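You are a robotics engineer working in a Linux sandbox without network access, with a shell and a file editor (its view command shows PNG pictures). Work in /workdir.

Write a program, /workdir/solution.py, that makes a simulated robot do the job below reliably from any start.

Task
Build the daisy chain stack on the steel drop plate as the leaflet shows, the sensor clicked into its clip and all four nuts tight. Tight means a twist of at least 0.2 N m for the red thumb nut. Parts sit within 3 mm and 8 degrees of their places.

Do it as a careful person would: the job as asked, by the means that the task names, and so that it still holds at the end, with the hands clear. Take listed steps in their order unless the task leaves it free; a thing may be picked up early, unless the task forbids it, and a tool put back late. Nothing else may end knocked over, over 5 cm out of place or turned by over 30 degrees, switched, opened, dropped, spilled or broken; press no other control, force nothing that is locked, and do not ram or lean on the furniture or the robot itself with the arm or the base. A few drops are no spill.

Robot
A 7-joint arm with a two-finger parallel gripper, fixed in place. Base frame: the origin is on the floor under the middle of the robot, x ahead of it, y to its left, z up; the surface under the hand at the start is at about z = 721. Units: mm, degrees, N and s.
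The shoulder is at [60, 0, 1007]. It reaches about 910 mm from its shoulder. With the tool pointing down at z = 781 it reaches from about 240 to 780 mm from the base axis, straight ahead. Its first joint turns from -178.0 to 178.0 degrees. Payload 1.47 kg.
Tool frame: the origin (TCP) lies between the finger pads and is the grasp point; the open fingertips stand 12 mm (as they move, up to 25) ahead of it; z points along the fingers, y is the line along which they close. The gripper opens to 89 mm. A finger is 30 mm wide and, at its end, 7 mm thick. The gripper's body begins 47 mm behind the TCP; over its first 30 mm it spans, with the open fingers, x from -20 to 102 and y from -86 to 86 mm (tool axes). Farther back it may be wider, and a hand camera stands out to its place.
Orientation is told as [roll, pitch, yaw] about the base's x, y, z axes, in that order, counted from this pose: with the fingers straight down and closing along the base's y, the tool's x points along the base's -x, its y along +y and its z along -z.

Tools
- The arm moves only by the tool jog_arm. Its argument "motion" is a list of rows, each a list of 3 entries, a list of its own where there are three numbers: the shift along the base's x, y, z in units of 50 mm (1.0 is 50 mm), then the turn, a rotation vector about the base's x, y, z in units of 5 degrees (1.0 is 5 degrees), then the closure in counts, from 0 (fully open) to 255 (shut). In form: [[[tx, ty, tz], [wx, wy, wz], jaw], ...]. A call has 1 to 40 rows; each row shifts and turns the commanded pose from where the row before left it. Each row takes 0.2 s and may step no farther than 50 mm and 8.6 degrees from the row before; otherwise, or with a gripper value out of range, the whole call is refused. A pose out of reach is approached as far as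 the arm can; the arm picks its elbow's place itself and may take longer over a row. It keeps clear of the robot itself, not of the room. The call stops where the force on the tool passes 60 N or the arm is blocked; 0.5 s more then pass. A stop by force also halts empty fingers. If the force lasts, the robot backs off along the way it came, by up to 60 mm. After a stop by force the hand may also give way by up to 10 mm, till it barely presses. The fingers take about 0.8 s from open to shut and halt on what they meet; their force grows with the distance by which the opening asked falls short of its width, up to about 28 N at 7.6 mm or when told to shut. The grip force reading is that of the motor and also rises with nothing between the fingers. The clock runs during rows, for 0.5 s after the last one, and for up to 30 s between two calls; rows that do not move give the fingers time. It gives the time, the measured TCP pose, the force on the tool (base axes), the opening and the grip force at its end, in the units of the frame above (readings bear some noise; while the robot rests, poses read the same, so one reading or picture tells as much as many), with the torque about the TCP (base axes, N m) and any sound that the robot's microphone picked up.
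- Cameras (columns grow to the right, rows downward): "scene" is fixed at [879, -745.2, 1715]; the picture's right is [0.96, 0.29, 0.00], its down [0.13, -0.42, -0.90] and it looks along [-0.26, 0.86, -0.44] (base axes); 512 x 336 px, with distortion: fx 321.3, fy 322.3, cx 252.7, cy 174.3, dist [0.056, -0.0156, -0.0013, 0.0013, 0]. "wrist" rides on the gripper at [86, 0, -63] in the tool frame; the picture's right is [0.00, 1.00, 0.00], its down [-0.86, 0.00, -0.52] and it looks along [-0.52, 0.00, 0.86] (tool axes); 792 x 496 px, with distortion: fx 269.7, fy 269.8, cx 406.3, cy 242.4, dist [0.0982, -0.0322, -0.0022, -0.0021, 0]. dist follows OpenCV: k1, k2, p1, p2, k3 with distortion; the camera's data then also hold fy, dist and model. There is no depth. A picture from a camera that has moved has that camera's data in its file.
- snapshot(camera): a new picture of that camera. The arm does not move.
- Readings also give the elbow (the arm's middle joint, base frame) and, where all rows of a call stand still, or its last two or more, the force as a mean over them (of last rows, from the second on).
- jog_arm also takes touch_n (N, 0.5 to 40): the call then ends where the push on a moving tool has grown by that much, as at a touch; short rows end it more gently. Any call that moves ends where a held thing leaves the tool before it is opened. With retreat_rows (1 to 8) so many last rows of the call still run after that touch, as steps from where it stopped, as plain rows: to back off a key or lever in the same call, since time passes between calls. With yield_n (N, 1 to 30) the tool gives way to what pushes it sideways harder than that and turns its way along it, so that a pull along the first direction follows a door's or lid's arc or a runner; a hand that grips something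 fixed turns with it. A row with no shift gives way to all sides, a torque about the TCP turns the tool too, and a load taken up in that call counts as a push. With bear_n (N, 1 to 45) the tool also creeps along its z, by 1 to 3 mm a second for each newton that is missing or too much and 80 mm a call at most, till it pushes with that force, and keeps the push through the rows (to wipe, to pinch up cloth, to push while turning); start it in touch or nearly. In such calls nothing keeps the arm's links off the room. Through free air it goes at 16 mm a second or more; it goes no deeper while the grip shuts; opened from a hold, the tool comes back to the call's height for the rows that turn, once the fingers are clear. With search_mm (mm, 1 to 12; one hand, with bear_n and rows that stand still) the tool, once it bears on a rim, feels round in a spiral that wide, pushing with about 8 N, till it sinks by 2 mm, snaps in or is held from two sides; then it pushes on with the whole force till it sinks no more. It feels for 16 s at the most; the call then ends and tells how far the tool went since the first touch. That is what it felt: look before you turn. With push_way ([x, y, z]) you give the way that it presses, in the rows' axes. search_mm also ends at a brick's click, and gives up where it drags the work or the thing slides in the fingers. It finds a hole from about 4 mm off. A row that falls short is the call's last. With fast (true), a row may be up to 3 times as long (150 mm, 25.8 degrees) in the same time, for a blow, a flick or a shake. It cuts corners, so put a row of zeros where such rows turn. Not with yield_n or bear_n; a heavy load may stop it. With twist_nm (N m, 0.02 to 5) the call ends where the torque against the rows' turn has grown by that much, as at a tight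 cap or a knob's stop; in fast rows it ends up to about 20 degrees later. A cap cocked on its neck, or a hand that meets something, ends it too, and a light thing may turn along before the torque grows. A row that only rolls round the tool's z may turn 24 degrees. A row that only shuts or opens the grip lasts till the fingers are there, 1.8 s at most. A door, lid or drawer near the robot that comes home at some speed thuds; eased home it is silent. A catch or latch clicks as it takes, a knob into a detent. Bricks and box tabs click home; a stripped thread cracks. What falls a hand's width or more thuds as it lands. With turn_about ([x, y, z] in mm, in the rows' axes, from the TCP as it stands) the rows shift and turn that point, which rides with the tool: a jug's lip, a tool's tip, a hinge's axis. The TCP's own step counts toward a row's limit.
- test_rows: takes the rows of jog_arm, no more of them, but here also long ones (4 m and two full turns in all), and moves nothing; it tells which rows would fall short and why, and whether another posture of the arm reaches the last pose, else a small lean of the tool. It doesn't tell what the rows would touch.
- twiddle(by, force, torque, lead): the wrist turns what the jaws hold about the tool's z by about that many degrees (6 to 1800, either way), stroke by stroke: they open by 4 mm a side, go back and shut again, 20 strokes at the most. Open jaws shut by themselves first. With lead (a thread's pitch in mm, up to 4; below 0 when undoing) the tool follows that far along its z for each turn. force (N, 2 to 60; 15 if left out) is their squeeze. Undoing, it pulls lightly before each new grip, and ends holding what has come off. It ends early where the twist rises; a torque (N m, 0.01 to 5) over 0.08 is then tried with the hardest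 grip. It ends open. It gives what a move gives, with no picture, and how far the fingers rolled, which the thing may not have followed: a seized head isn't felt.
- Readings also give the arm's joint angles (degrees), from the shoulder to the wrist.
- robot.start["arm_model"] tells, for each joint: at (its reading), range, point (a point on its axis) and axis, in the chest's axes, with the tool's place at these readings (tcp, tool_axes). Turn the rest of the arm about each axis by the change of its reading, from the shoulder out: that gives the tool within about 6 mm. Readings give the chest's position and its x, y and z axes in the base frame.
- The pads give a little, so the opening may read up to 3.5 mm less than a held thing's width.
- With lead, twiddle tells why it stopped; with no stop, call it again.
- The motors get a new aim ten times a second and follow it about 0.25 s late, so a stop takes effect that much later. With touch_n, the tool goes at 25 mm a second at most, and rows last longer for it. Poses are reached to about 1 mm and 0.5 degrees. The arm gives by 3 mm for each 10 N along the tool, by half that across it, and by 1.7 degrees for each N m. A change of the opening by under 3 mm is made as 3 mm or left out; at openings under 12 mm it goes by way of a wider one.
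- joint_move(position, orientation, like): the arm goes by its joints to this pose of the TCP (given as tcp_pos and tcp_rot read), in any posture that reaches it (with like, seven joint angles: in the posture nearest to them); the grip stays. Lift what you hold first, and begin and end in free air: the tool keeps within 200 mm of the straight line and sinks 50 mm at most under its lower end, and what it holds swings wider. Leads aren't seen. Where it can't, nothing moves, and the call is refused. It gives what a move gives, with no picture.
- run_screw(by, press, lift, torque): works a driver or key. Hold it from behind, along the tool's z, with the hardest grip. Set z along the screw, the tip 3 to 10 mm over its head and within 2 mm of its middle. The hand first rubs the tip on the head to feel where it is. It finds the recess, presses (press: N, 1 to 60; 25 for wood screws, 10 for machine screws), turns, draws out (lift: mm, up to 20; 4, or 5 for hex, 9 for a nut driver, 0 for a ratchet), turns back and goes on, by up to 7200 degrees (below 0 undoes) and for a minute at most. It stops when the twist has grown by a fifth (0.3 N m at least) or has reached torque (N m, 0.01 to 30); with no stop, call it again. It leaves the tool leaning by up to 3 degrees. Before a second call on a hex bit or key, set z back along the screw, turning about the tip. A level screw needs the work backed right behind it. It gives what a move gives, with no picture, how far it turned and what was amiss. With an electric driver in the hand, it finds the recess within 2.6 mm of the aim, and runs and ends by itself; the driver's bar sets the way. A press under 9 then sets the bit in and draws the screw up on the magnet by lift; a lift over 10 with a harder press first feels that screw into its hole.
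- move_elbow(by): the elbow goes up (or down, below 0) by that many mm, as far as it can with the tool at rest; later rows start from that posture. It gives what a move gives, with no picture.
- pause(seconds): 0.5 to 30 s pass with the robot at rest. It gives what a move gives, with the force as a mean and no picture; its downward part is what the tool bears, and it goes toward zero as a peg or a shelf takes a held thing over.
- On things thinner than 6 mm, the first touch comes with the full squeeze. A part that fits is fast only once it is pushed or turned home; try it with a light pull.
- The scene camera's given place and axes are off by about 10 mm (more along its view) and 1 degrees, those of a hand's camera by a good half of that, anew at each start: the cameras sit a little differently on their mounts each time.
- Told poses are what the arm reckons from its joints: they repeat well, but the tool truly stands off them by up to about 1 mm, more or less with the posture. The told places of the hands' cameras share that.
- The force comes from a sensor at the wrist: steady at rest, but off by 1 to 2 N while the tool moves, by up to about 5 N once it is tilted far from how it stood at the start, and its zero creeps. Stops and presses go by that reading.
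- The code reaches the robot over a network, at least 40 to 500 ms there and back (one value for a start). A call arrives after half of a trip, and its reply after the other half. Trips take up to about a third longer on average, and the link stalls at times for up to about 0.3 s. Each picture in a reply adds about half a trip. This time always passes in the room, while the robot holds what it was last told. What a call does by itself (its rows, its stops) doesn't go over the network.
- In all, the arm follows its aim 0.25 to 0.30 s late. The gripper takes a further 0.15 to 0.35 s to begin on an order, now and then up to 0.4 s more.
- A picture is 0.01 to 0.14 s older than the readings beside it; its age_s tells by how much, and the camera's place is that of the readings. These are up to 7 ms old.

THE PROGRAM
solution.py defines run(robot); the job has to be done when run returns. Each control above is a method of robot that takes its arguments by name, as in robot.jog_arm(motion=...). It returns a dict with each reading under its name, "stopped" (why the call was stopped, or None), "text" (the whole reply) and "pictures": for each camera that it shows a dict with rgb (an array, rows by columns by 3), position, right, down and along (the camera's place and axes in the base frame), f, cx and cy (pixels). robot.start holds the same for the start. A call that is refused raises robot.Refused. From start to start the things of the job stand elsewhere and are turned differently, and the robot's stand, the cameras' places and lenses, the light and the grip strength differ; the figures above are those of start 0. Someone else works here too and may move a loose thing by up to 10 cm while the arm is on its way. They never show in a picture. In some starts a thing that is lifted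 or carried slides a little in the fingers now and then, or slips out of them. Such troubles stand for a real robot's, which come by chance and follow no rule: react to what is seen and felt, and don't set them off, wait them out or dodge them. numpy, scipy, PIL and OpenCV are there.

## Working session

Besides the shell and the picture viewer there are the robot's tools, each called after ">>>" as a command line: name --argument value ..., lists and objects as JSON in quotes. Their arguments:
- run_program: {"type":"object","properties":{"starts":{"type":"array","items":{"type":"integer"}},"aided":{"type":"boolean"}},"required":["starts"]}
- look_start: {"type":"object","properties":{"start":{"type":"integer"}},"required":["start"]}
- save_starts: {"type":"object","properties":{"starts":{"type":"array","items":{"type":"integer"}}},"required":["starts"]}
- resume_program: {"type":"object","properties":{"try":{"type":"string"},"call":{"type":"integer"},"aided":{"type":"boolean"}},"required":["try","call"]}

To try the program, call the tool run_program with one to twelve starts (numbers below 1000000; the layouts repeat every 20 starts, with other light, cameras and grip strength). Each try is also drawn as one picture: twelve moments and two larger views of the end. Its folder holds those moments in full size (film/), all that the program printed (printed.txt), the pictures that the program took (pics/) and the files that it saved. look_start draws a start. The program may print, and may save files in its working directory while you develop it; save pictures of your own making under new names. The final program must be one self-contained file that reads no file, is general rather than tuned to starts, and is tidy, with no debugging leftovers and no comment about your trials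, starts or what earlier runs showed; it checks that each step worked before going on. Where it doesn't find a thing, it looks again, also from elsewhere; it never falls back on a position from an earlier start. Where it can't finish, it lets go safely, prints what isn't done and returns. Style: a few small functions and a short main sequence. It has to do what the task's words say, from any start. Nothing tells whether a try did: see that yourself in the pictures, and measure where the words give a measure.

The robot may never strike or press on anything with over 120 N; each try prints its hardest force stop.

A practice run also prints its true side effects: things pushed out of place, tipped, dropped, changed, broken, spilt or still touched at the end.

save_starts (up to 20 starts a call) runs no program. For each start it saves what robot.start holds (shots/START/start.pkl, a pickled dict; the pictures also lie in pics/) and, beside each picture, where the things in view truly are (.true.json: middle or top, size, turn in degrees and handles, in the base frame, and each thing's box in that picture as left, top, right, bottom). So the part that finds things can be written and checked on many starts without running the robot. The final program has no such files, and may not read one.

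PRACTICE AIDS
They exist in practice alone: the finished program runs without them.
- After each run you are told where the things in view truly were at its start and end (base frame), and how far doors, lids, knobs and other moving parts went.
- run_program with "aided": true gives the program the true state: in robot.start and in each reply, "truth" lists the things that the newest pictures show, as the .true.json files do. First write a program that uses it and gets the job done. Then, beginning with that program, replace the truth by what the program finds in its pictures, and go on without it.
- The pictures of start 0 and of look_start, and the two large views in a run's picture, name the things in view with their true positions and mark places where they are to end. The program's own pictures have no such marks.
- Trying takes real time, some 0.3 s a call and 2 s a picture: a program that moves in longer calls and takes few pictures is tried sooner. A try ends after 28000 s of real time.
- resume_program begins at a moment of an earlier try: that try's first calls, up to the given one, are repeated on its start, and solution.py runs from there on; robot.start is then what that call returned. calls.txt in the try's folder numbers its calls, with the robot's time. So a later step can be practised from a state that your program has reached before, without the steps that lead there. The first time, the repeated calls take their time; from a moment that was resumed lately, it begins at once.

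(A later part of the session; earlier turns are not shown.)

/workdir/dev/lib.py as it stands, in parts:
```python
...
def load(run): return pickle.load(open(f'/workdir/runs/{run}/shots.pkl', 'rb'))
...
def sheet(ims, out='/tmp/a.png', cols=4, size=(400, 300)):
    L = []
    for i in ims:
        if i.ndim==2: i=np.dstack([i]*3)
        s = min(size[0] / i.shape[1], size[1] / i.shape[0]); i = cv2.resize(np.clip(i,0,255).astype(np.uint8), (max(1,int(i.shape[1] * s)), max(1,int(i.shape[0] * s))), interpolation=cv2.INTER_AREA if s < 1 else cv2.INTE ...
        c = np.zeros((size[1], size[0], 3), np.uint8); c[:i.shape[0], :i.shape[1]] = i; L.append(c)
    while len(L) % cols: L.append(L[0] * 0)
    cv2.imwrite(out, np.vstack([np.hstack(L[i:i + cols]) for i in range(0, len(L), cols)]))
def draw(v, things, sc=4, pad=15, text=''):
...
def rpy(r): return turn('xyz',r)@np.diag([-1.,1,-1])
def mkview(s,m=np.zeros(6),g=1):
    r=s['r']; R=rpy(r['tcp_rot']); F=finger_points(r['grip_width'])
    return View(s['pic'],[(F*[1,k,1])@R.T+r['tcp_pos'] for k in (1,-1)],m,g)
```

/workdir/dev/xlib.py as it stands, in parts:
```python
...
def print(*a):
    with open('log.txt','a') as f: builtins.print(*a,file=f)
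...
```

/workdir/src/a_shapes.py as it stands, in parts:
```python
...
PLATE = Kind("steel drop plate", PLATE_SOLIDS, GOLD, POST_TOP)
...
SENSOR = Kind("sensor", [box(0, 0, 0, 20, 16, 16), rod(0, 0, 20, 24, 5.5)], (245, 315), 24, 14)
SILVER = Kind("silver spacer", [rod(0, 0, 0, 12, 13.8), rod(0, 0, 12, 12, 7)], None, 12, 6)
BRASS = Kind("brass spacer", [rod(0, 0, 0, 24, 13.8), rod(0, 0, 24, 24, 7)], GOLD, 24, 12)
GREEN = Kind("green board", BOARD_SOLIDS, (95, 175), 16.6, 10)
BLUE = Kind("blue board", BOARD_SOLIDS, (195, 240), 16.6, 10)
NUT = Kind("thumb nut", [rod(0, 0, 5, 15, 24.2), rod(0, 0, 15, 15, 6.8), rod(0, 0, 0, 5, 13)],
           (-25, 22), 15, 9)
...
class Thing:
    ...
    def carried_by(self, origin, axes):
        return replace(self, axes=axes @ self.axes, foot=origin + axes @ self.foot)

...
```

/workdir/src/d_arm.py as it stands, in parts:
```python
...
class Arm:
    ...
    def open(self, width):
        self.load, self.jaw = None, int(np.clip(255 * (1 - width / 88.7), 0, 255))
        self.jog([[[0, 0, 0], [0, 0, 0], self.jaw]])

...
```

```bash
cd /workdir; cat src/f_job.py; cat dev/hook.py dev/lib.py dev/L dev/mk.sh
```

```text
# ---------------------------------------------------------------- taking parts

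LEAST_LEAN, MOST_LEAN = -38, 68  # beyond these the hand meets the bench
GAP = 16  # how much wider than a part the fingers open


def upright_lean(load):
    """The lean of the hand at which the held part stands upright."""
    return heading([-load.axes[2, 2], load.axes[0, 2]])


def grip_width(part, axes):
    if part.kind in BOARDS:
        return 32 if abs(part.axes[:, 0] @ axes[:, 1]) > 0.7 else 13
    return 2 * part.kind.solids[0][5]


def grip_point(part, axes):
    """Where the TCP goes for the pads to hold the part with their corners off the bench."""
    _, _, _, low, high, half, _ = part.kind.solids[0]
    if part.axes[2, 2] > 0.97:
        along, height, depth, clear = part.kind.grip_at, part.kind.grip_at, 5.0, 3.0
    else:
        along, depth, clear = (low + high) / 2, 1.0, 1.7
        height = min(half, 10.0) if part.axes[2, 2] > -0.7 else 5.0
    sine, cosine = abs(axes[2, 0]), -axes[2, 2]
    lack = max(0.0, clear + 13.5 * sine + depth * cosine - height)
    slide = min(7.0, lack / sine) if sine > 0.1 else 0.0
    depth -= (lack - slide * sine) / cosine
    return part.at(UP * along) - axes @ [-np.sign(axes[2, 0]) * slide, 0, tip_reach(19) - depth]


def plan_grasp(bench, part, avoid=()):
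    """The hand's axes for taking the part; `avoid` are axes that have failed."""
    if abs(part.axes[2, 2]) < 0.97:
        facings, leans = heading(part.axes[:, 2]) + np.array([0, 180]), range(-35, 61, 5)
    elif part.kind.solids[0][0] == "rod":
        facings, leans = azimuth(part.foot) + np.arange(-165, 166, 15), range(-30, 41, 10)
    else:
        facings, leans = heading(part.axes[:, 0]) + np.arange(0, 360, 90), range(-30, 41, 5)
    poses = []
    for facing, lean in product(facings, leans):
        axes = hand(facing, lean)
        after = upright_lean(part.seen_from(part.foot, axes))
        cost = 0.1 * abs(lean) + 8 * (abs(after) > 3) + 20 * (not LEAST_LEAN < after < MOST_LEAN)
        cost += 0.004 * abs(wrap(facing - azimuth(part.foot))) + max(0, abs(after) - 150)
        cost += 6 * sum(abs(axes[:, 1] @ other[:, 1]) > 0.85 for other in avoid)
        cost += 5 * (grip_width(part, axes) > 30)
        poses.append((cost, grip_point(part, axes), axes))
    width = grip_width(part, poses[0][2])
    return bench.choose(poses, hand_points(width + 2, width + GAP))[1]


def locate(bench, kind):
    """Finds a loose part of the kind from close by; searches the whole bench if need be."""
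    for _ in range(6):
        if not any(part.kind is kind for part in bench.parts):
            bench.rise()
            bench.take_stock(bench.sweep(), [kind])
        guesses = [part for part in bench.parts if part.kind is kind]
        if not guesses:
            break
        guess = max(guesses, key=lambda part: (min(part.score, SURE), -bench.plate.distance(part.foot[None])[0]))
        bench.parts.remove(guess)
        axes, spot = plan_grasp(bench, guess), bench.under(guess.middle)
        views = bench.look_at(grip_point(guess, axes), axes, (45, -45))
        found = bench.loose(find(views, kind, spot, 40, 4, tumbled=True))
        if found:
            bench.remember(found)
            bench.parts.remove(found[0])
            return found[0]
        bench.remember(bench.loose(find(views, kind, spot, 150, 12, tumbled=True)))
    raise Mishap(f"no loose {kind.name} was found")


def see_load(arm, view, guess):
    """The held part's pose in the tool frame as the picture has it."""
    view = view.without_load()
    poses = [replace(guess, axes=turn("y", tilt) @ guess.axes,
                     foot=guess.middle + turn("y", tilt) @ (guess.foot - guess.middle))
             for tilt in range(-12, 13, 3)]
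    seen = best_pose([view], [pose.carried_by(arm.position, arm.axes) for pose in poses], 7, 0.5,
                     arm.axes[:, [0, 2, 1]])
    fit([view], [seen], [2, 2, 2, 3, 3, 1], (4, 3, 3))
    rate([view], seen)
    return seen.seen_from(arm.position, arm.axes)


def pick(bench, part, avoid):
    """Takes the part and lifts it."""
    arm = bench.arm
    axes = plan_grasp(bench, part, avoid)
    width = grip_width(part, axes)
    try:
        arm.open(width + GAP)
        bench.travel(grip_point(part, axes) + UP * 28, axes)
        views = [bench.snap()]
        fit(views, [part], LEVEL)
        if rate(views, part) < FAINT:
            raise Mishap(f"the {part.kind.name} has moved")
        point = grip_point(part, axes)
        avoid.append(axes)
        if arm.move(point, step=3, touch_n=4):
            if arm.position[2] > point[2] + 4.5:
                raise Mishap("something is in the fingers' way")
            arm.move(arm.aim + UP)
        arm.shut()
        if not width - 3 < arm.opening < width + 2:
            raise Mishap(f"the {part.kind.name} isn't gripped squarely")
    except Mishap:
        bench.remember([part])
        raise
    avoid.pop()
    arm.load = part.seen_from(arm.position, axes)
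    arm.load.foot[1] -= arm.load.middle[1]
    arm.first_sight = see_load(arm, bench.snap(), arm.load)
    bench.rise()


def check_load(bench):
    """Looks whether the held part has slid in the fingers, and follows it if so."""
    arm = bench.arm
    view = bench.snap()
    before, now = arm.first_sight, see_load(arm, view, arm.first_sight)
    shift, tilt = (now.middle - before.middle) * [1, 0, 1], wrap(upright_lean(before) - upright_lean(now))
    if now.score > FAINT and (np.linalg.norm(shift) > 1.5 or abs(tilt) > 5):
        middle = arm.load.middle + shift
        arm.load.axes = turn("y", tilt) @ arm.load.axes
        arm.load.foot += middle - arm.load.middle
        arm.first_sight = now
    return view


def set_down(bench):
    """Puts the held part on a free spot, upright if the hand can lean that far."""
    arm, load = bench.arm, bench.arm.load
    lean = upright_lean(load)
    if not LEAST_LEAN - 3 < lean < MOST_LEAN + 3:
        lean = np.clip(lean - 90 * np.sign(lean), LEAST_LEAN, MOST_LEAN)
    points = hand_points(arm.opening + GAP)
    rim = np.vstack([outline(load.kind, eye)[0] for eye in (UP * 1e3, UP * -1e3)])
    lowest = (np.vstack([load.at(rim), finger_points(arm.opening)]) @ hand(0, lean)[2]).min()
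    poses = []
    for rank, spot in enumerate(bench.free_spots(85 if load.kind in BOARDS else 45)):
        for side in range(-120, 121, 20):
            axes = hand(azimuth(spot) + side, lean)
            poses.append((0.1 * rank + 0.004 * abs(side),
                          bench.under(spot - axes @ load.middle) - UP * lowest, axes))
    point, axes = bench.choose(poses, points)
    bench.travel(point + UP * 16, axes)
    arm.feel(-20, 3, 1.5)
    part = replace(arm.held, score=1.0)
    arm.open(arm.opening + GAP)
    bench.rise()
    if abs(lean) > 20:
        arm.move(arm.aim, hand(azimuth(point)))
        arm.raise_elbow()
    bench.remember([part])


def fetch(bench, kind, avoid):
    """Ends with a part of the kind held upright; one taken at a slant is set down and retaken."""
    for _ in range(4):
        pick(bench, locate(bench, kind), avoid)
        if kind in BOARDS or abs(upright_lean(bench.arm.load)) < 3:
            return
        check_load(bench)
        set_down(bench)
    raise Mishap(f"the {kind.name} won't stand upright")


# ---------------------------------------------------------------- fitting parts

NUT_START = 59.2  # height of a nut's foot where the thread begins
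THREAD = 2185  # degrees from there to its seat, at 1 mm a turn
WRIST_RANGE = 160
TIGHT = 0.3


def placing_axes(bench, kind, seat):
    """The hand's axes for putting the held part on its seat."""
    load, ahead = bench.arm.load, azimuth(bench.plate.at(seat))
    lean = upright_lean(load) if kind is not NUT else 0
    if kind.solids[0][0] == "rod":
        return hand(ahead + (140 if kind is NUT else 0), lean)
    facing = heading(bench.plate.axes[:, 0]) - heading(hand(0, lean) @ load.axes[:, 0])
    if kind is SENSOR:
        return hand(ahead + (facing - ahead + 45) % 90 - 45, lean)
    point = bench.plate.at(seat) - hand(facing, lean) @ load.foot
    return hand(facing + (0 if within_reach(point + UP * 70, hand(facing, lean)) else 180), lean)


def foot_height(bench):
    return bench.arm.held.foot[2] - bench.z


def line_up(bench, kind, seat, entry):
    """Brings the held part over its seat, with its foot just above the height `entry`."""
    arm = bench.arm

    def pose(height):
        axes = placing_axes(bench, kind, seat)
        return bench.plate.at([*seat[:2], height]) - axes @ arm.load.foot, axes

    views = bench.follow_plate(*pose(entry), (130, -130) if kind in BOARDS else (0,))
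    bench.travel(*pose(entry + 14))
    view = check_load(bench)
    if kind not in BOARDS:
        fit([*views, view], [bench.plate], LEVEL, (3, 2, 2))
        if edge_match([view], bench.plate)[0] < FAINT:
            raise Mishap("the plate has moved")
    for height in (7, 3.5):
        arm.move(*pose(entry + height))


def lower_home(bench, seat, entry):
    """Lowers the held part past `entry` to its seat, feeling for the way in if it catches."""
    arm, inside = bench.arm, entry - 3.5
    arm.feel(entry - 5 - foot_height(bench), 3)
    if foot_height(bench) > inside:
        arm.search(4)
    for _ in range(3):
        if seat[2] + 1 < foot_height(bench) < inside:
            arm.feel(seat[2] - foot_height(bench), 6, 4)
    if foot_height(bench) > seat[2] + 2.5:
        raise Mishap(f"the {arm.load.kind.name} didn't go home")


def let_go(bench):
    bench.arm.open(bench.arm.opening + 12)
    bench.rise()


def fit_on_posts(bench, kind, seat):
    line_up(bench, kind, seat, POST_TOP)
    lower_home(bench, seat, POST_TOP)
    let_go(bench)


def click_in(bench, kind, seat):
    """Sets the sensor in its clip and presses harder and harder till it snaps."""
    arm = bench.arm
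    line_up(bench, kind, seat, CLIP_TOP)
    arm.sounds, rest = "", arm.force[2]
    arm.feel(seat[2] - 1 - foot_height(bench), 3)
    if foot_height(bench) > CLIP_TOP - 1.2:
        arm.search(3)
    for _ in range(16):
        if "snap" in arm.sounds or "click" in arm.sounds or arm.force[2] - rest > 48:
            break
        arm.feel(-1.5, 20)
    arm.feel(max(1.0, 0.3 * (arm.force[2] - rest)), 40, 4)
    holds = arm.feel(3, 2, 0.5)
    if not ("snap" in arm.sounds or holds):
        raise Mishap("the sensor didn't click in")
    let_go(bench)


def start_nut(bench):
    """Presses the nut on its post and turns it till a light pull shows that the thread has it."""
    arm = bench.arm
    if not arm.feel(NUT_START - 4 - foot_height(bench), 3):
        raise Mishap("the nut missed its post")
    if foot_height(bench) > NUT_START + 1.5:
        arm.search(3)
    angle = WRIST_RANGE - arm.joints[6]
    arm.roll(angle, 12, bear_n=4)
    arm.forget_aim()
    arm.feel(1, 10)
    if not arm.feel(3.5, 3, 0.5):
        raise Mishap("the nut didn't take the thread")
    return angle


def regrip_nut(arm, height):
    arm.open(38)
    arm.roll(-WRIST_RANGE - arm.joints[6], 23.5)
    arm.move(np.array([*arm.aim[:2], height]))
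    arm.shut()
    if not 21 < arm.opening < 27:
        raise Mishap("the nut isn't between the fingers")


def screw_on(bench, kind, seat):
    """Runs the nut down in long strokes and tightens it in a slow one."""
    arm = bench.arm
    line_up(bench, kind, seat, POST_TOP + 1)
    top = bench.z + NUT_START + arm.load.foot[2]
    turned, seated = start_nut(bench), False
    for _ in range(16):
        regrip_nut(arm, top - min(turned, THREAD) / 360)
        if seated and arm.roll(58, 1.5, twist_nm=TIGHT):
            return let_go(bench)
        before, free = arm.joints[6], THREAD - 150 - turned
        seated = free > 30 and arm.roll(min(free, WRIST_RANGE - before), 23.5, twist_nm=0.15)
        if not seated and arm.joints[6] < WRIST_RANGE - 30:
            seated = arm.roll(WRIST_RANGE - arm.joints[6], 8.1, twist_nm=0.12)
        turned += arm.joints[6] - before
    raise Mishap("the nut doesn't come tight")


# ---------------------------------------------------------------- the job

STEPS = [(SENSOR, (CLIP_X, 0, PLATE_TOP), click_in),
         *[(SILVER, (x, y, PLATE_TOP), fit_on_posts) for x, y in POSTS],
         (GREEN, (STACK_X, 0, 26.0), fit_on_posts),
         *[(BRASS, (x, y, 27.6), fit_on_posts) for x, y in POSTS],
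         (BLUE, (STACK_X, 0, 51.6), fit_on_posts),
         *[(NUT, (x, y, 53.2), screw_on) for x, y in POSTS]]


def is_seated(bench, kind, seat):
    """Do the pictures show a part of the kind on that seat?"""
    bench.arm.open(89)
    views = bench.follow_plate(bench.plate.at(seat), hand(hand_angles(bench.arm.axes)[0]), (35, -35))
    part = Thing(kind, bench.plate.axes, bench.plate.at(seat))
    fit(views, [part], [1.5, 1.5, 1.5, 2, 2, 2])
    return rate(views, part) > FAINT and np.linalg.norm(part.foot - bench.plate.at(seat)) < 3


def recover(bench):
    """Gets the hand empty and clear after a mishap."""
    arm = bench.arm
    if arm.load and arm.opening > 6:
        bench.rise()
        set_down(bench)
    else:
        if arm.load:
            bench.remember([Thing(arm.load.kind, np.eye(3), bench.under(arm.position), 1.0)])
        let_go(bench)


def do_step(bench, kind, seat, install):
    """Puts one part on the stack, trying again after mishaps."""
    avoid, trouble = [], None
    for _ in range(5):
        try:
            if trouble:
                recover(bench)
            bench.arm.raise_elbow()
            fetch(bench, kind, avoid)
            install(bench, kind, seat)
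            is_seated(bench, kind, seat)
        except (Mishap, bench.arm.robot.Refused) as error:
            trouble = error
            continue
        x, y, z = seat
        covers = [(shape, u + x, v + y, low + z, high + z, a + 1, b + 1)
                  for shape, u, v, low, high, a, b in kind.solids if high > low]
        bench.plate.kind = replace(PLATE, covers=(*bench.plate.kind.covers, *covers))
        return
    raise Mishap(trouble)


def run(robot):
    bench, done = Bench(Arm(robot)), 0
    try:
        bench.get_to_know()
        bench.touch_plate()
        for step in STEPS:
            do_step(bench, *step)
            done += 1
    except (Mishap, robot.Refused) as error:
        print(f"Stopped: {error}. Not fitted:", ", ".join(kind.name for kind, _, _ in STEPS[done:]))
        recover(bench)


# ======== development logging
import sys, pickle, time, traceback
np.set_printoptions(precision=2, suppress=True, linewidth=200)
_G = dict(t=0, n=0, shots=[], bench=None, truth=[])
def _log(*a):
    with open('log.txt', 'a') as f: print('%d %.0f' % (_G['n'], _G['t']), *a, file=f)
def _who(k=2):
    f = sys._getframe(k); L = []
    while f and f.f_code.co_name not in ('run', 'do_step'):
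        if f.f_code.co_name not in ('jog', 'w', '<listcomp>'): L.append(f.f_code.co_name)
        f = f.f_back
    return '.'.join(L[::-1])
def _th(t):
    return t and '%s %s yaw %.1f tilt %.1f/%.0f s=%.2f' % (t.kind.name[:6], t.foot, heading(t.axes[:, 0]), np.degrees(np.arccos(np.clip(t.axes[2, 2], -1, 1))), heading(t.axes[:, 2]), t.score)
def _pk(t): return t and (t.kind.name, t.axes.copy(), t.foot.copy(), t.kind.covers)
class _Rec:
    def __init__(s, r): s.r = r; s.start = r.start; s.Refused = r.Refused
    def __getattr__(s, name):
        def w(**k):
            _G['n'] += 1
            try: r = getattr(s.r, name)(**k)
            except Exception as e: _log('REFUSED', name, _who(), e); raise
            b = _G['bench']; a = b.arm
            if name == 'snapshot':
                _G['truth'] = r.get('truth') or []
                _G['shots'].append(dict(n=_G['n'], name=_who(), pic={x: y for x, y in r['pictures']['wrist'].items() if x != 'rgb'}, truth=r.get('truth'), r={x: y for x, y in a.reply.items() if x not in ('pictures', 'truth')}, mount=b.mount.copy(), gain=b.gain.copy(), z=b.z, load=_pk(a.load), plate=_pk(b.plate)))
                if a.load:
                    h = a.held
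                    for t in _G['truth']:
                        if 'centre' in t and np.linalg.norm(h.middle - t['centre']) < 15: _log('   TRUE held off', (t['centre'] - h.middle) @ a.axes, 'tilt', t.get('tilt'))
            elif name == 'test_rows':
                if 'fall' in r['text']: _log(_who(), r['text'][:150])
            else:
                _G['t'] = r['time']; ex = ''
                if a.load and b.plate:
                    h = a.load.carried_by(np.array(r['tcp_pos']), turn('xyz', r['tcp_rot']) @ np.diag([-1., 1, -1])); ex = 'foot %s' % b.plate.local(h.foot)
                _log(_who(), {x: y for x, y in k.items() if x not in ('motion', 'like', 'position', 'orientation', 'push_way')} or '', r['tcp_pos'], r['tcp_rot'], 'F', r['force'], 'Tz', r['torque'][2], 'w', r['grip_width'], 'J3,7 %.0f %.0f' % (r['joint angles'][2], r['joint angles'][6]), ex, 'HEARD %s' % r['heard'] if 'heard' in r else '', 'STOP ' + r['stopped'].replace('the force on the tool changed by as much as was asked', 'touch').split('; the commanded')[0][:90] if r['stopped'] else '')
            return r
        return w
def _wrap(name, show, owner=None):
    f = getattr(owner, name) if owner else globals()[name]
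    def w(*a, **k):
        r = f(*a, **k); t = show(r, *a)
        if t: _log('  >', _who() + '.' + name, t)
        return r
    setattr(owner, name, w) if owner else globals().__setitem__(name, w)
_wrap('find', lambda r, v, k, *a: k.name + ': ' + ' | '.join(map(_th, r[:6])))
_wrap('see_load', lambda r, arm, *a: '%s lean %.1f vs load %s' % (r.middle - arm.load.middle, upright_lean(r), _th(r)))
_wrap('rate', lambda r, v, t: None if _who(3).split('.')[-1] in ('find', 'see_load') else _th(t) + (' loc %s' % _G['bench'].plate.local(t.foot) if _G['bench'].plate else ''))
_wrap('line_up', lambda r, b, *a: _th(b.plate))
_wrap('touch_plate', lambda r, b: 'z %.2f mount %s' % (b.z, b.mount), Bench)
_wrap('get_to_know', lambda r, b: 'z %.2f mount %s gain %s' % (b.z, b.mount, b.gain), Bench)
_wrap('do_step', lambda r, b, k, *a: 'DONE ' + k.name)
_bi = Bench.__init__
def _binit(s, arm): _bi(s, arm); _G['bench'] = s
Bench.__init__ = _binit
def _minit(s, *a): Exception.__init__(s, *a); _log('MISHAP', _who(), *a)
Mishap.__init__ = _minit
_run = run
def run(robot):
    t0 = time.time()
    try: _run(_Rec(robot))
    except Exception: _log('CRASH', traceback.format_exc())
    finally:
        b = _G['bench']; pickle.dump(_G['shots'], open('shots.pkl', 'wb'))
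        if b.heights is not None: cv2.imwrite('heights.png', np.uint8(np.sqrt(b.heights / 200) * 255)[::-1])
        _log('END real', round(time.time() - t0))
import sys, pickle, time, glob, os, json
src=''.join(open(f).read() for f in sorted(glob.glob('/workdir/src/*.py')))
exec(compile(src,'/tmp/sol_all.py','exec')); open('/tmp/sol_all.py','w').write(src)
np.set_printoptions(precision=2, suppress=True, linewidth=170)
def load(run): return pickle.load(open(f'/workdir/runs/{run}/shots.pkl', 'rb'))
def truths(S):
    T = {}
    for s in S:
        for t in s['truth'] or []:
            if 'centre' in t: T[t['name'], tuple(t['centre'])] = t
    return list(T.values())
def sheet(ims, out='/tmp/a.png', cols=4, size=(400, 300)):
    L = []
    for i in ims:
        if i.ndim==2: i=np.dstack([i]*3)
        s = min(size[0] / i.shape[1], size[1] / i.shape[0]); i = cv2.resize(np.clip(i,0,255).astype(np.uint8), (max(1,int(i.shape[1] * s)), max(1,int(i.shape[0] * s))), interpolation=cv2.INTER_AREA if s < 1 else cv2.INTER_CUBIC)
        c = np.zeros((size[1], size[0], 3), np.uint8); c[:i.shape[0], :i.shape[1]] = i; L.append(c)
    while len(L) % cols: L.append(L[0] * 0)
    cv2.imwrite(out, np.vstack([np.hstack(L[i:i + cols]) for i in range(0, len(L), cols)]))
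def draw(v, things, sc=4, pad=15, text=''):
    im = cv2.resize(np.clip(v.rgb*v.gain,0,255).astype(np.uint8)[..., ::-1], None, fx=sc, fy=sc, interpolation=cv2.INTER_CUBIC); U = []
    for o in things:
        px=v.edges_of(o)[1]; U.append(px); U.append(v.project(o.middle[None]).clip(0,[791,495]))
        for u in px: cv2.circle(im, tuple(int(a) for a in ((u + .5) * sc - .5) * 16), 14, (255, 255, 0), -1, cv2.LINE_AA, 4)
    if U:
        U = np.vstack(U); a = np.maximum(U.min(0) - pad, 0).astype(int) * sc; b = (U.max(0) + pad).astype(int) * sc
        im=im[a[1]:b[1], a[0]:b[0]].copy()
    if text: cv2.putText(im,text,(2,int(im.shape[1]/16)+2),0,im.shape[1]/450,(0,0,255),max(1,im.shape[1]//250))
    return im
KN={'short silver spacer':SILVER,'long brass spacer':BRASS,'red thumb nut':NUT,'green daisy chain board':GREEN,'blue daisy chain board':BLUE,'steel drop plate':PLATE,'purple shock sensor':SENSOR}
RUNS=[f'008_start{s}' for s in (1,2,4,5,7,8,9,11,12,13,14,18)]+[f'003_start{s}' for s in (0,3,6,10)]
def rpy(r): return turn('xyz',r)@np.diag([-1.,1,-1])
def mkview(s,m=np.zeros(6),g=1):
    r=s['r']; R=rpy(r['tcp_rot']); F=finger_points(r['grip_width'])
    return View(s['pic'],[(F*[1,k,1])@R.T+r['tcp_pos'] for k in (1,-1)],m,g)
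#!/bin/bash
# L run from to [grep -v pattern]
awk -v a=$2 -v b=$3 '$1>=a && $1<=b' /workdir/runs/$1/log.txt | grep -v "look_at\|rise\|sweep${4:+\\|$4}" | sed -E "s/fetch\.|fit_on_posts\.|screw_on\.|click_in\.|\.move|'|,//g; s/ +/ /g; s/\[ /[/g" | cut -c1-${W:-200}
cd /workdir; cat src/*.py > solution.py; [ "$1" = final ] || cat dev/hook.py >> solution.py; python -c "import solution"
```

View /workdir/start0/pics/000_wrist.png

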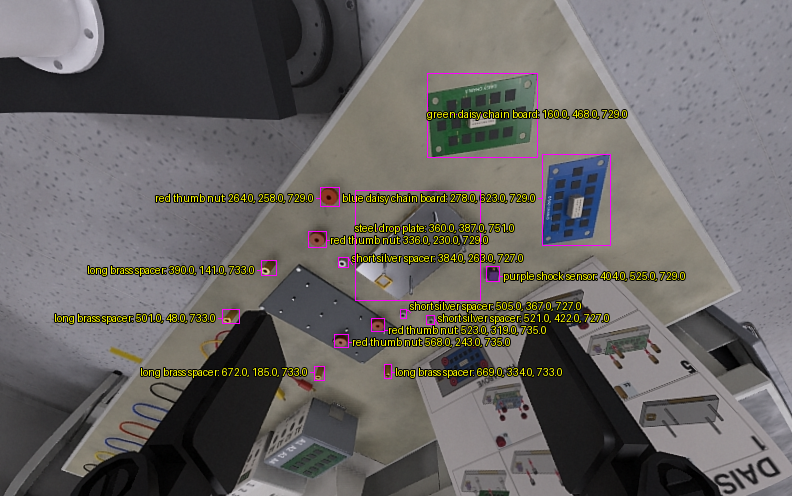

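```bash
cd /workdir; ls runs/009_start20 | head; grep -c . runs/009_start2*/log.txt; grep "TRUE held\|see_load\|MISHAP\|DONE" runs/009_start2[012]/log.txt | cut -c1-170 | sed 's/runs.009_start//; s/.log.txt//' | head -150
```

```text
calls.txt
film
film.png
heights.png
log.txt
pics
printed.txt
shots.pkl
solution.py
runs/009_start20/log.txt:371
runs/009_start21/log.txt:497
runs/009_start22/log.txt:365
20:52 87    TRUE held off [0.64 0.25 0.03] tilt 90
20:52 87   > fetch.pick.see_load [-7.09  0.25  7.46] lean 68.4 vs load sensor [-16.33   0.37  34.8 ] yaw -0.2 tilt 111.6/-1 s=0.14
20:54 88    TRUE held off [-0.08  0.17  0.36] tilt 90
20:54 88   > fetch.check_load.see_load [-8.01  0.52  7.72] lean 68.6 vs load sensor [-17.28   0.63  35.01] yaw 0.8 tilt 111.4/-1 s=0.44
20:74 115    TRUE held off [ 0.21  0.57 -0.34] tilt 0
20:74 115   > fetch.pick.see_load [-4.98  0.4   4.15] lean -4.2 vs load sensor [-4.32  0.61 38.05] yaw 0.9 tilt 175.7/-167 s=0.43
20:77 119    TRUE held off [ 0.57  0.73 -0.83] tilt 0
20:80 121    TRUE held off [ 0.67  0.8  -0.34] tilt 0
20:80 121   > click_in.line_up.check_load.see_load [-5.56  0.31  5.41] lean -4.5 vs load sensor [-4.85  0.34 39.31] yaw 0.9 tilt 175.5/-178 s=0.41
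20:105 149   > .do_step DONE sensor
20:118 162    TRUE held off [ 0.49  0.32 -0.22] tilt 0
20:118 162   > fetch.pick.see_load [-2.09 -0.04  1.19] lean -0.7 vs load silver [-2.31 -0.09 30.21] yaw 54.1 tilt 179.1/144 s=0.45
20:121 166    TRUE held off [ 0.38 -1.54 -0.72] tilt 0
20:124 168    TRUE held off [0.27 0.33 0.28] tilt 0
20:124 168   > fit_on_posts.line_up.check_load.see_load [-1.78  0.34  1.33] lean -2.1 vs load silver [-1.86  0.24 30.34] yaw 54.1 tilt 177.7/155 s=0
20:141 187   > .do_step DONE silver spacer
20:154 200    TRUE held off [ 0.7   0.58 -0.17] tilt 0
20:154 200   > fetch.pick.see_load [-2.86  0.1   2.45] lean -0.3 vs load silver [-2.81  0.05 30.53] yaw 54.6 tilt 179.5/129 s=0.41
20:157 203    TRUE held off [ 0.03 -0.39  0.23] tilt 0
20:160 205    TRUE held off [ 0.18  0.18 -0.07] tilt 0
20:160 205   > fit_on_posts.line_up.check_load.see_load [-1.21  0.22  0.73] lean -1.4 vs load silver [-1.04  0.22 28.8 ] yaw 54.5 tilt 178.6/-180 s=
20:173 222   > .do_step DONE silver spacer
20:186 238    TRUE held off [ 1.16  0.2  -0.14] tilt 0
20:186 238   > fetch.pick.see_load [-2.24  0.41  1.74] lean -0.2 vs load silver [-2.11  0.37 30.47] yaw -32.4 tilt 179.6/115 s=0.45
20:189 243    TRUE held off [ 0.35  0.26 -0.23] tilt 0
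20:192 245    TRUE held off [ 0.78 -0.07 -0.63] tilt 0
20:192 245   > fit_on_posts.line_up.check_load.see_load [-2.18  0.28  1.65] lean -2.7 vs load silver [-1.79  0.23 30.37] yaw -32.5 tilt 177.3/170 s=
20:203 258   > .do_step DONE silver spacer
20:216 272    TRUE held off [ 0.05 -0.41  0.39] tilt 0
20:216 272   > fetch.pick.see_load [-1.31  0.41  1.62] lean -4.3 vs load silver [-0.35  0.47 29.91] yaw -3.3 tilt 175.7/-173 s=0.32
20:219 276    TRUE held off [ 0.76  0.02 -0.21] tilt 0
20:222 278    TRUE held off [ 0.19  0.13 -0.  ] tilt 0
20:222 278   > fit_on_posts.line_up.check_load.see_load [-1.62  0.2   1.07] lean -1.8 vs load silver [-0.92  0.2  29.38] yaw -3.2 tilt 178.2/179 s=0
20:233 292   > .do_step DONE silver spacer
20:263 323 MISHAP fetch.locate no loose green board was found
20:295 358 MISHAP fetch.locate no loose green board was found
20:327 394 MISHAP fetch.locate no loose green board was found
20:359 429 MISHAP fetch.locate no loose green board was found
20:391 463 MISHAP fetch.locate no loose green board was found
20:391 463 MISHAP  no loose green board was found
21:77 153 MISHAP fetch.pick something is in the fingers' way
21:93 178    TRUE held off [ 1.11 -0.06 -0.64] tilt 90
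21:93 178   > fetch.pick.see_load [-6.23  0.26  6.52] lean 74.1 vs load sensor [-16.26   0.35  33.45] yaw -1.3 tilt 105.9/-0 s=0.47
21:95 181    TRUE held off [ 0.32  0.12 -0.14] tilt 90
21:95 181   > fetch.check_load.see_load [-6.64  0.35  6.42] lean 74.4 vs load sensor [-16.69   0.46  33.3 ] yaw -1.8 tilt 105.6/-1 s=0.45
21:116 219    TRUE held off [ 0.39 -0.   -0.69] tilt 0
21:116 219   > fetch.pick.see_load [-5.09 -0.03  3.87] lean -4.0 vs load sensor [-4.58 -0.27 38.03] yaw 2.3 tilt 175.8/164 s=0.34
21:119 223    TRUE held off [ 0.55  0.81 -0.18] tilt 0
21:122 227    TRUE held off [ 0.2  -0.4  -0.49] tilt 0
21:122 227   > click_in.line_up.check_load.see_load [-5.8  -0.18  4.75] lean -4.5 vs load sensor [-5.19 -0.49 38.9 ] yaw 2.3 tilt 175.3/161 s=0.34
21:141 254   > .do_step DONE sensor
21:155 275    TRUE held off [-0.02 -0.77  0.58] tilt 0
21:155 275   > fetch.pick.see_load [-2.78 -0.05  2.69] lean 2.5 vs load silver [-2.95 -0.1  31.2 ] yaw 115.2 tilt 177.4/10 s=0.35
21:158 280    TRUE held off [-0.58 -0.55  0.68] tilt 0
21:160 283    TRUE held off [0.12 0.26 1.33] tilt 20
21:162 286    TRUE held off [-0.18  0.62  1.28] tilt 20
21:164 289    TRUE held off [ 0.47 -0.45  1.2 ] tilt 20
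21:167 294    TRUE held off [-1.45 -0.23  1.18] tilt 0
21:167 294   > fit_on_posts.line_up.check_load.see_load [-1.34  0.33  0.71] lean 1.0 vs load silver [-1.36  0.29 29.23] yaw 115.2 tilt 179.0/22 s=0.
21:188 343   > .do_step DONE silver spacer
21:207 374    TRUE held off [ 0.8   0.21 -0.24] tilt 0
21:207 374   > fetch.pick.see_load [ 6.36  0.1  -6.73] lean -15.9 vs load silver [14.65  0.08 23.13] yaw -133.6 tilt 164.1/179 s=0.39
21:209 377    TRUE held off [-0.08  0.04 -0.48] tilt 0
21:209 377   > fetch.check_load.see_load [-1.96  0.15  1.07] lean -9.5 vs load silver [ 5.69  0.07 31.08] yaw -134.3 tilt 170.4/176 s=0.37
21:228 408    TRUE held off [0.02 0.29 0.86] tilt 0
21:228 408   > fetch.pick.see_load [ 7.   -0.08 -5.41] lean -12.5 vs load silver [ 8.15 -0.2  22.99] yaw 69.4 tilt 167.5/175 s=0.33
21:231 412    TRUE held off [0.48 0.25 0.56] tilt 0
21:234 415    TRUE held off [-0.17 -0.32  1.35] tilt 0
21:234 415   > fit_on_posts.line_up.check_load.see_load [-0.29  0.35  0.48] lean 1.0 vs load silver [-0.54  0.28 29.03] yaw 69.2 tilt 178.8/30 s=0.3
21:240 426 MISHAP fit_on_posts.lower_home the silver spacer didn't go home
21:261 456    TRUE held off [ 0.07 -0.46  0.49] tilt 0
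21:261 456   > fetch.pick.see_load [-1.28 -0.08  1.36] lean 2.3 vs load silver [-1.59 -0.1  29.86] yaw 77.4 tilt 177.7/5 s=0.30
21:264 460    TRUE held off [-0.37  0.49  0.5 ] tilt 0
21:267 463    TRUE held off [-0.39  0.06  1.49] tilt 0
21:267 463   > fit_on_posts.line_up.check_load.see_load [-1.57  0.33  2.03] lean 0.7 vs load silver [-1.71  0.33 30.54] yaw 77.4 tilt 179.3/-0 s=0.3
21:278 481   > .do_step DONE silver spacer
21:291 501 MISHAP fetch.pick the silver spacer isn't gripped squarely
21:307 526    TRUE held off [ 1.39 -0.11 -0.49] tilt 0
21:307 526   > fetch.pick.see_load [-1.53  0.29  1.2 ] lean 0.0 vs load silver [-2.07  0.26 29.7 ] yaw 15.6 tilt 179.7/87 s=0.39
21:310 531    TRUE held off [ 0.22 -0.41 -0.3 ] tilt 0
21:313 534    TRUE held off [ 0.08 -0.41  0.1 ] tilt 0
21:313 534   > fit_on_posts.line_up.check_load.see_load [-3.11  0.1   2.86] lean -2.8 vs load silver [-3.35  0.04 31.35] yaw 15.6 tilt 177.1/168 s=0
21:324 559   > .do_step DONE silver spacer
21:338 581    TRUE held off [ 0.6   0.36 -0.24] tilt 0
21:338 581   > fetch.pick.see_load [ 0.61  0.33 -1.  ] lean -22.9 vs load silver [ 9.57  0.33 29.17] yaw -172.0 tilt 157.1/-180 s=0.45
21:340 583    TRUE held off [-0.27  0.96  0.07] tilt 0
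21:340 583   > fetch.check_load.see_load [-3.34  0.81  3.42] lean -25.1 vs load silver [ 5.82  0.79 33.5 ] yaw -171.9 tilt 154.9/180 s=0.36
21:360 616    TRUE held off [ 0.82 -0.26 -0.54] tilt 0
21:360 616   > fetch.pick.see_load [-0.81  0.45  0.15] lean -1.8 vs load silver [-1.39  0.41 29.39] yaw 52.9 tilt 178.2/170 s=0.44
21:363 622    TRUE held off [ 1.45 -0.83 -0.35] tilt 0
21:366 625    TRUE held off [ 0.75 -0.34  0.16] tilt 0
21:366 625   > fit_on_posts.line_up.check_load.see_load [-1.88  0.56  1.85] lean -1.5 vs load silver [-2.5   0.54 31.09] yaw 52.9 tilt 178.5/171 s=0
21:377 647   > .do_step DONE silver spacer
21:407 689 MISHAP fetch.locate no loose green board was found
21:439 734 MISHAP fetch.locate no loose green board was found
21:470 778 MISHAP fetch.locate no loose green board was found
21:501 823 MISHAP fetch.locate no loose green board was found
21:532 865 MISHAP fetch.locate no loose green board was found
21:532 865 MISHAP  no loose green board was found
22:52 91    TRUE held off [ 1.24  0.6  -1.22] tilt 90
22:52 91   > fetch.pick.see_load [-3.91 -0.01  3.4 ] lean -92.9 vs load sensor [ 6.09 -0.21 27.21] yaw 5.8 tilt 87.1/179 s=0.41
22:54 92    TRUE held off [ 0.2  -0.1  -1.02] tilt 90
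22:54 92   > fetch.check_load.see_load [-4.35 -0.02  3.33] lean -92.9 vs load sensor [ 5.64 -0.22 27.14] yaw -0.9 tilt 87.1/179 s=0.45
22:73 114    TRUE held off [ 0.92 -0.47 -0.77] tilt 90
22:73 114   > fetch.pick.see_load [ 4.02 -0.02 -3.22] lean -97.0 vs load sensor [13.59  0.38 19.29] yaw -13.7 tilt 83.0/-178 s=0.39
22:75 116    TRUE held off [ 0.81 -0.28  0.13] tilt 90
22:75 116   > fetch.check_load.see_load [-2.67 -0.07  3.32] lean -92.9 vs load sensor [ 6.97  0.33 26.67] yaw -39.7 tilt 87.1/-178 s=0.38
22:94 138    TRUE held off [ 0.83  0.34 -1.03] tilt 90
22:94 138   > fetch.pick.see_load [-3.93 -0.    2.93] lean -93.6 vs load sensor [ 5.73 -0.21 26.31] yaw 13.2 tilt 86.4/179 s=0.38
22:96 139    TRUE held off [ 1.19  0.28 -0.63] tilt 90
22:96 139   > fetch.check_load.see_load [-2.14  0.    1.01] lean -92.4 vs load sensor [ 7.53 -0.19 24.65] yaw 29.3 tilt 87.6/179 s=0.29
22:115 161    TRUE held off [ 0.77  0.04 -1.21] tilt 90
22:115 161   > fetch.pick.see_load [-3.3  -0.02  2.74] lean -92.9 vs load sensor [ 6.34  0.44 25.05] yaw -23.9 tilt 87.1/-178 s=0.41
22:117 163    TRUE held off [ 0.46  0.   -0.21] tilt 90
22:117 163   > fetch.check_load.see_load [-3.73 -0.02  2.75] lean -92.1 vs load sensor [ 5.92  0.42 25.23] yaw -48.0 tilt 87.9/-178 s=0.38
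22:123 172 MISHAP fetch the sensor won't stand upright
22:138 187    TRUE held off [ 1.4   0.   -0.84] tilt 90
22:138 187   > fetch.pick.see_load [-3.22 -0.01  2.92] lean -93.3 vs load sensor [ 6.49  0.45 26.16] yaw -22.2 tilt 86.7/-178 s=0.39
22:140 189    TRUE held off [ 1.28  0.06 -0.64] tilt 90
22:140 189   > fetch.check_load.see_load [-3.22 -0.05  3.08] lean -92.5 vs load sensor [ 6.5   0.38 26.49] yaw -44.0 tilt 87.5/-178 s=0.39
22:159 212    TRUE held off [ 0.95 -0.27 -0.88] tilt 90
22:159 212   > fetch.pick.see_load [-2.68 -0.01  2.3 ] lean -94.4 vs load sensor [ 7.21  0.52 25.66] yaw -12.0 tilt 85.6/-177 s=0.39
22:161 213    TRUE held off [ 1.09  0.47 -0.78] tilt 90
22:161 213   > fetch.check_load.see_load [-2.88 -0.03  2.59] lean -93.4 vs load sensor [ 7.02  0.48 26.15] yaw -36.0 tilt 86.6/-178 s=0.33
22:180 235    TRUE held off [ 1.3  -0.47 -0.92] tilt 90
22:180 235   > fetch.pick.see_load [-3.39 -0.    3.12] lean -92.6 vs load sensor [ 6.23 -0.57 26.78] yaw 34.1 tilt 87.4/177 s=0.42
22:182 237    TRUE held off [ 1.62  0.18 -0.62] tilt 90
22:182 237   > fetch.check_load.see_load [-3.01  0.01  2.31] lean -92.3 vs load sensor [ 6.61 -0.54 26.04] yaw 48.0 tilt 87.7/177 s=0.31
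22:201 257    TRUE held off [ 1.43  0.09 -0.85] tilt 90
22:201 257   > fetch.pick.see_load [-2.78  0.01  2.72] lean -94.3 vs load sensor [ 6.49  0.32 25.36] yaw -8.7 tilt 85.7/-179 s=0.39
22:203 259    TRUE held off [ 1.51  0.04 -0.25] tilt 90
22:203 259   > fetch.check_load.see_load [-3.07  0.05  3.31] lean -93.9 vs load sensor [ 6.21  0.35 26.04] yaw -21.7 tilt 86.1/-179 s=0.34
22:209 268 MISHAP fetch the sensor won't stand upright
22:224 282    TRUE held off [ 0.96 -0.22 -0.78] tilt 90
22:224 282   > fetch.pick.see_load [-3.2  -0.01  3.04] lean -93.9 vs load sensor [ 6.65  0.33 26.4 ] yaw -10.4 tilt 86.1/-178 s=0.40
22:226 284    TRUE held off [ 0.79 -0.1  -0.38] tilt 90
22:226 284   > fetch.check_load.see_load [-3.79 -0.01  3.72] lean -93.6 vs load sensor [ 6.06  0.32 27.15] yaw -20.8 tilt 86.4/-178 s=0.33
22:245 306    TRUE held off [ 0.84  0.17 -0.78] tilt 90
22:245 306   > fetch.pick.see_load [-2.62 -0.03  2.69] lean -94.2 vs load sensor [ 6.57  0.47 25.61] yaw -5.0 tilt 85.8/-178 s=0.39
22:247 307    TRUE held off [ 1.32  0.79 -0.59] tilt 90
22:247 307   > fetch.check_load.see_load [-2.93 -0.06  3.25] lean -93.8 vs load sensor [ 6.26  0.42 26.24] yaw -21.4 tilt 86.2/-178 s=0.38
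22:266 329    TRUE held off [ 0.95  0.08 -1.24] tilt 90
22:266 329   > fetch.pick.see_load [-3.58 -0.03  2.53] lean -93.3 vs load sensor [ 5.97  0.37 25.58] yaw -13.8 tilt 86.7/-178 s=0.40
22:268 331    TRUE held off [ 0.89  0.36 -0.74] tilt 90
22:268 331   > fetch.check_load.see_load [-3.74 -0.04  3.35] lean -92.6 vs load sensor [ 5.81  0.35 26.54] yaw -27.4 tilt 87.4/-178 s=0.34
22:287 353    TRUE held off [ 1.62 -0.49 -1.02] tilt 90
22:287 353   > fetch.pick.see_load [-3.01 -0.01  3.23] lean -92.8 vs load sensor [ 6.48  0.47 26.55] yaw -27.5 tilt 87.2/-178 s=0.40
22:289 354    TRUE held off [ 1.06  0.12 -0.02] tilt 90
22:289 354   > fetch.check_load.see_load [-3.42 -0.01  3.4 ] lean -92.6 vs load sensor [ 6.07  0.45 26.77] yaw -43.0 tilt 87.4/-178 s=0.37
22:295 364 MISHAP fetch the sensor won't stand upright
```

```bash
cd /workdir; cat >> dev/lib.py <<'E'
KINDS={k.name:k for k in (SENSOR,SILVER,BRASS,GREEN,BLUE,NUT,PLATE)}
def unpk(p): return p and Thing(replace(KINDS[p[0]],covers=p[3]) if p[3] else KINDS[p[0]],p[1].copy(),p[2].copy())
def shot(run,s,load=False):
    """View of a logged shot"""
    s['pic']['rgb']=cv2.imread(f"/workdir/runs/{run}/pics/{s['n']:03d}_wrist.png")[...,::-1].copy()
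    return mkview(s,s['mount'],s['gain'])
def held(s): return unpk(s['load']).carried_by(np.array(s['r']['tcp_pos']),rpy(s['r']['tcp_rot']))
E
ls runs/009_start20/pics | head -8; cat > /tmp/t1.py <<'E'
exec(open('/workdir/dev/lib.py').read())
ims=[]
for run,ns in (('009_start20',(52,74,80,118,124,216)),('009_start21',(93,207,228,234,338,366))):
    for s in load(run):
        if s['n'] in ns:
            v=shot(run,s); ims.append(draw(v,[held(s)],5,35,run[-2:]+' %d'%s['n']))
sheet(ims,cols=4,size=(400,380))
E
python /tmp/t1.py
```

```text
000_scene.json
000_scene.png
000_wrist.json
000_wrist.png
005_wrist.json
005_wrist.png
007_wrist.json
007_wrist.png[ WARN:0@0.595] global loadsave.cpp:275 findDecoder imread_('/workdir/runs/009_start20/pics/052_wrist.png'): can't open/read file: check file path/integrity
Traceback (most recent call last):
  File "/tmp/t1.py", line 6, in <module>
    v=shot(run,s); ims.append(draw(v,[held(s)],5,35,run[-2:]+' %d'%s['n']))
  File "<string>", line 40, in shot
TypeError: 'NoneType' object is not subscriptable
```

View /tmp/a.png

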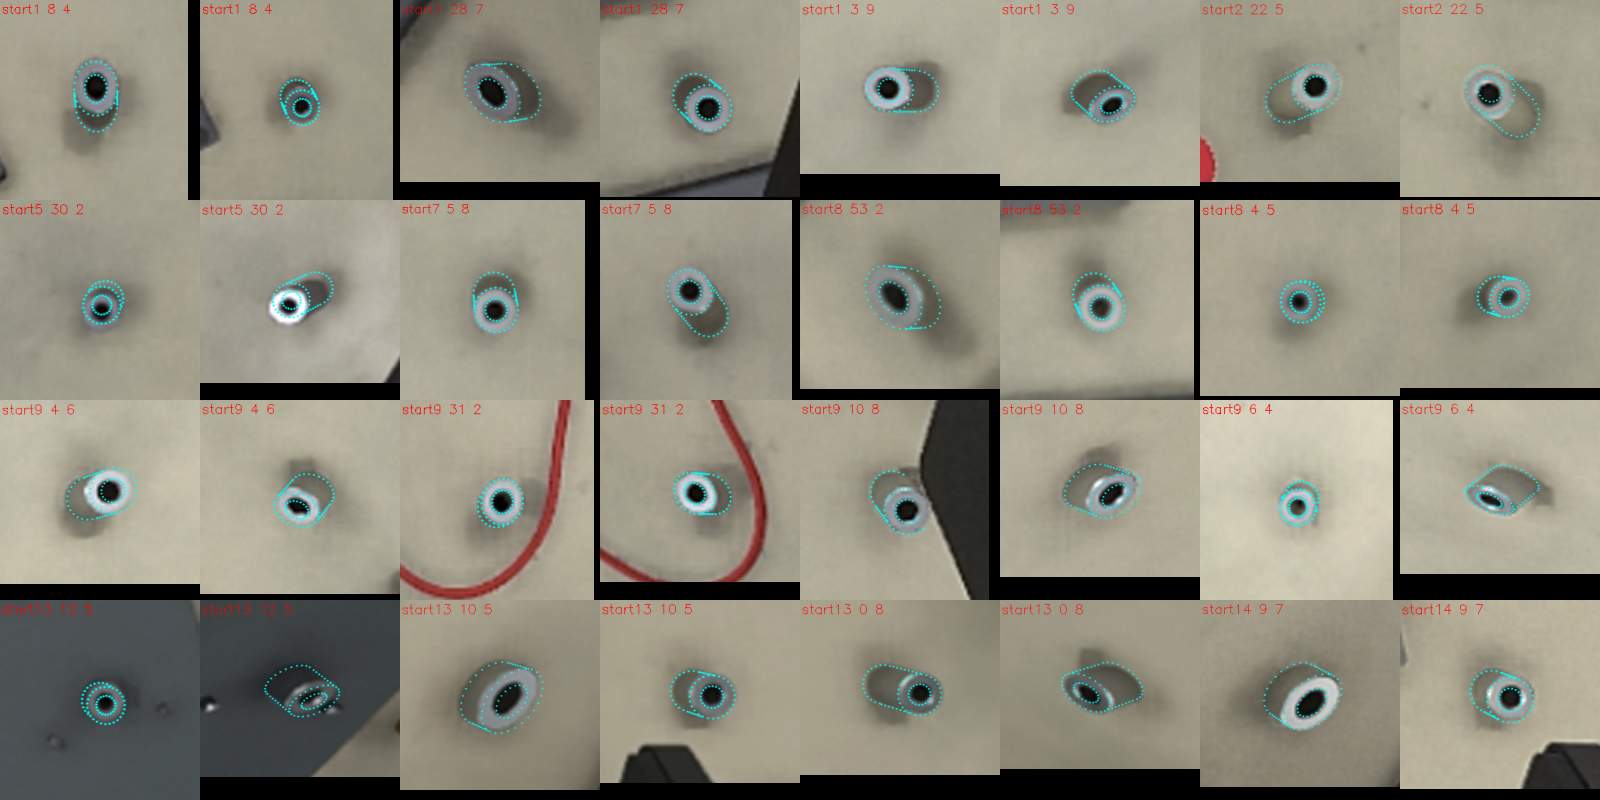

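```bash
cd /workdir; ls runs/009_start20/pics | grep png | tr '\n' ' ' | sed 's/_wrist.png//g'; python - <<'E'
import pickle
print([s['n'] for s in pickle.load(open('/workdir/runs/009_start20/shots.pkl','rb'))])
E
head -50 runs/009_start20/calls.txt | tail -16 | cut -c1-150
```

```text
000_scene.png 000 005 007 009 011 014 016 018 021 023 025 028 030 033 035 038 046 051 054 059 063 065 078 080 086 089 093 096 123 125 128 130 136 139 143 146 156 158 160 163 165 168 170 176 179 182 185 198 200 203 205 211 214 217 221 231 233 236 238 243 247 250 253 263 265 268 270 273 276 279 281 284 286 289 292 295 297 302 304 307 310 313 315 318 320 323 325 329 331 336 338 341 343 347 349 352 354 357 359 362 364 370 372 375 377 380 382 385 388 391 393 396 398 403 405 408 411 414 416 419 421 424 426 429 431 [4, 6, 8, 10, 12, 14, 16, 18, 20, 22, 24, 26, 28, 30, 32, 38, 42, 44, 49, 52, 54, 64, 66, 71, 74, 77, 80, 103, 105, 108, 110, 115, 118, 121, 124, 133, 135, 137, 139, 141, 144, 146, 151, 154, 157, 160, 171, 173, 176, 178, 183, 186, 189, 192, 201, 203, 206, 208, 213, 216, 219, 222, 231, 233, 236, 238, 241, 243, 246, 248, 251, 253, 256, 258, 261, 263, 268, 270, 273, 275, 278, 280, 283, 285, 288, 290, 293, 295, 300, 302, 305, 307, 310, 312, 315, 317, 320, 322, 325, 327, 332, 334, 337, 339, 342, 344, 347, 349, 352, 354, 357, 359, 364, 366, 369, 371, 374, 376, 379, 381, 384, 386, 389, 391]
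35 66.6 s jog_arm
36 69.3 s jog_arm
37 70.8 s jog_arm
38 71.1 s snapshot
39 72.2 s move_elbow
40 72.4 s test_rows
41 76.7 s jog_arm
42 76.8 s snapshot
43 78.3 s jog_arm
44 78.4 s snapshot
45 78.9 s test_rows
46 80.2 s jog_arm
47 81.2 s jog_arm
48 82.5 s jog_arm
49 82.6 s snapshot
50 85.4 s jog_arm
```

```bash
cd /workdir; python - <<'E'
s=open('dev/lib.py').read()
s=s.replace('''def load(run): return pickle.load(open(f'/workdir/runs/{run}/shots.pkl', 'rb'))''','''def load(run):
    S=pickle.load(open(f'/workdir/runs/{run}/shots.pkl', 'rb'))
    F=sorted(glob.glob(f'/workdir/runs/{run}/pics/*_wrist.png'),key=lambda f:int(os.path.basename(f).split('_')[0]))
    for s,f in zip(S[::-1],F[::-1]): s['file']=f
    return S''')
s=s.replace('''cv2.imread(f"/workdir/runs/{run}/pics/{s['n']:03d}_wrist.png")''',"cv2.imread(s['file'])")
open('dev/lib.py','w').write(s)
E
python /tmp/t1.py
```

```text
(no output)
```

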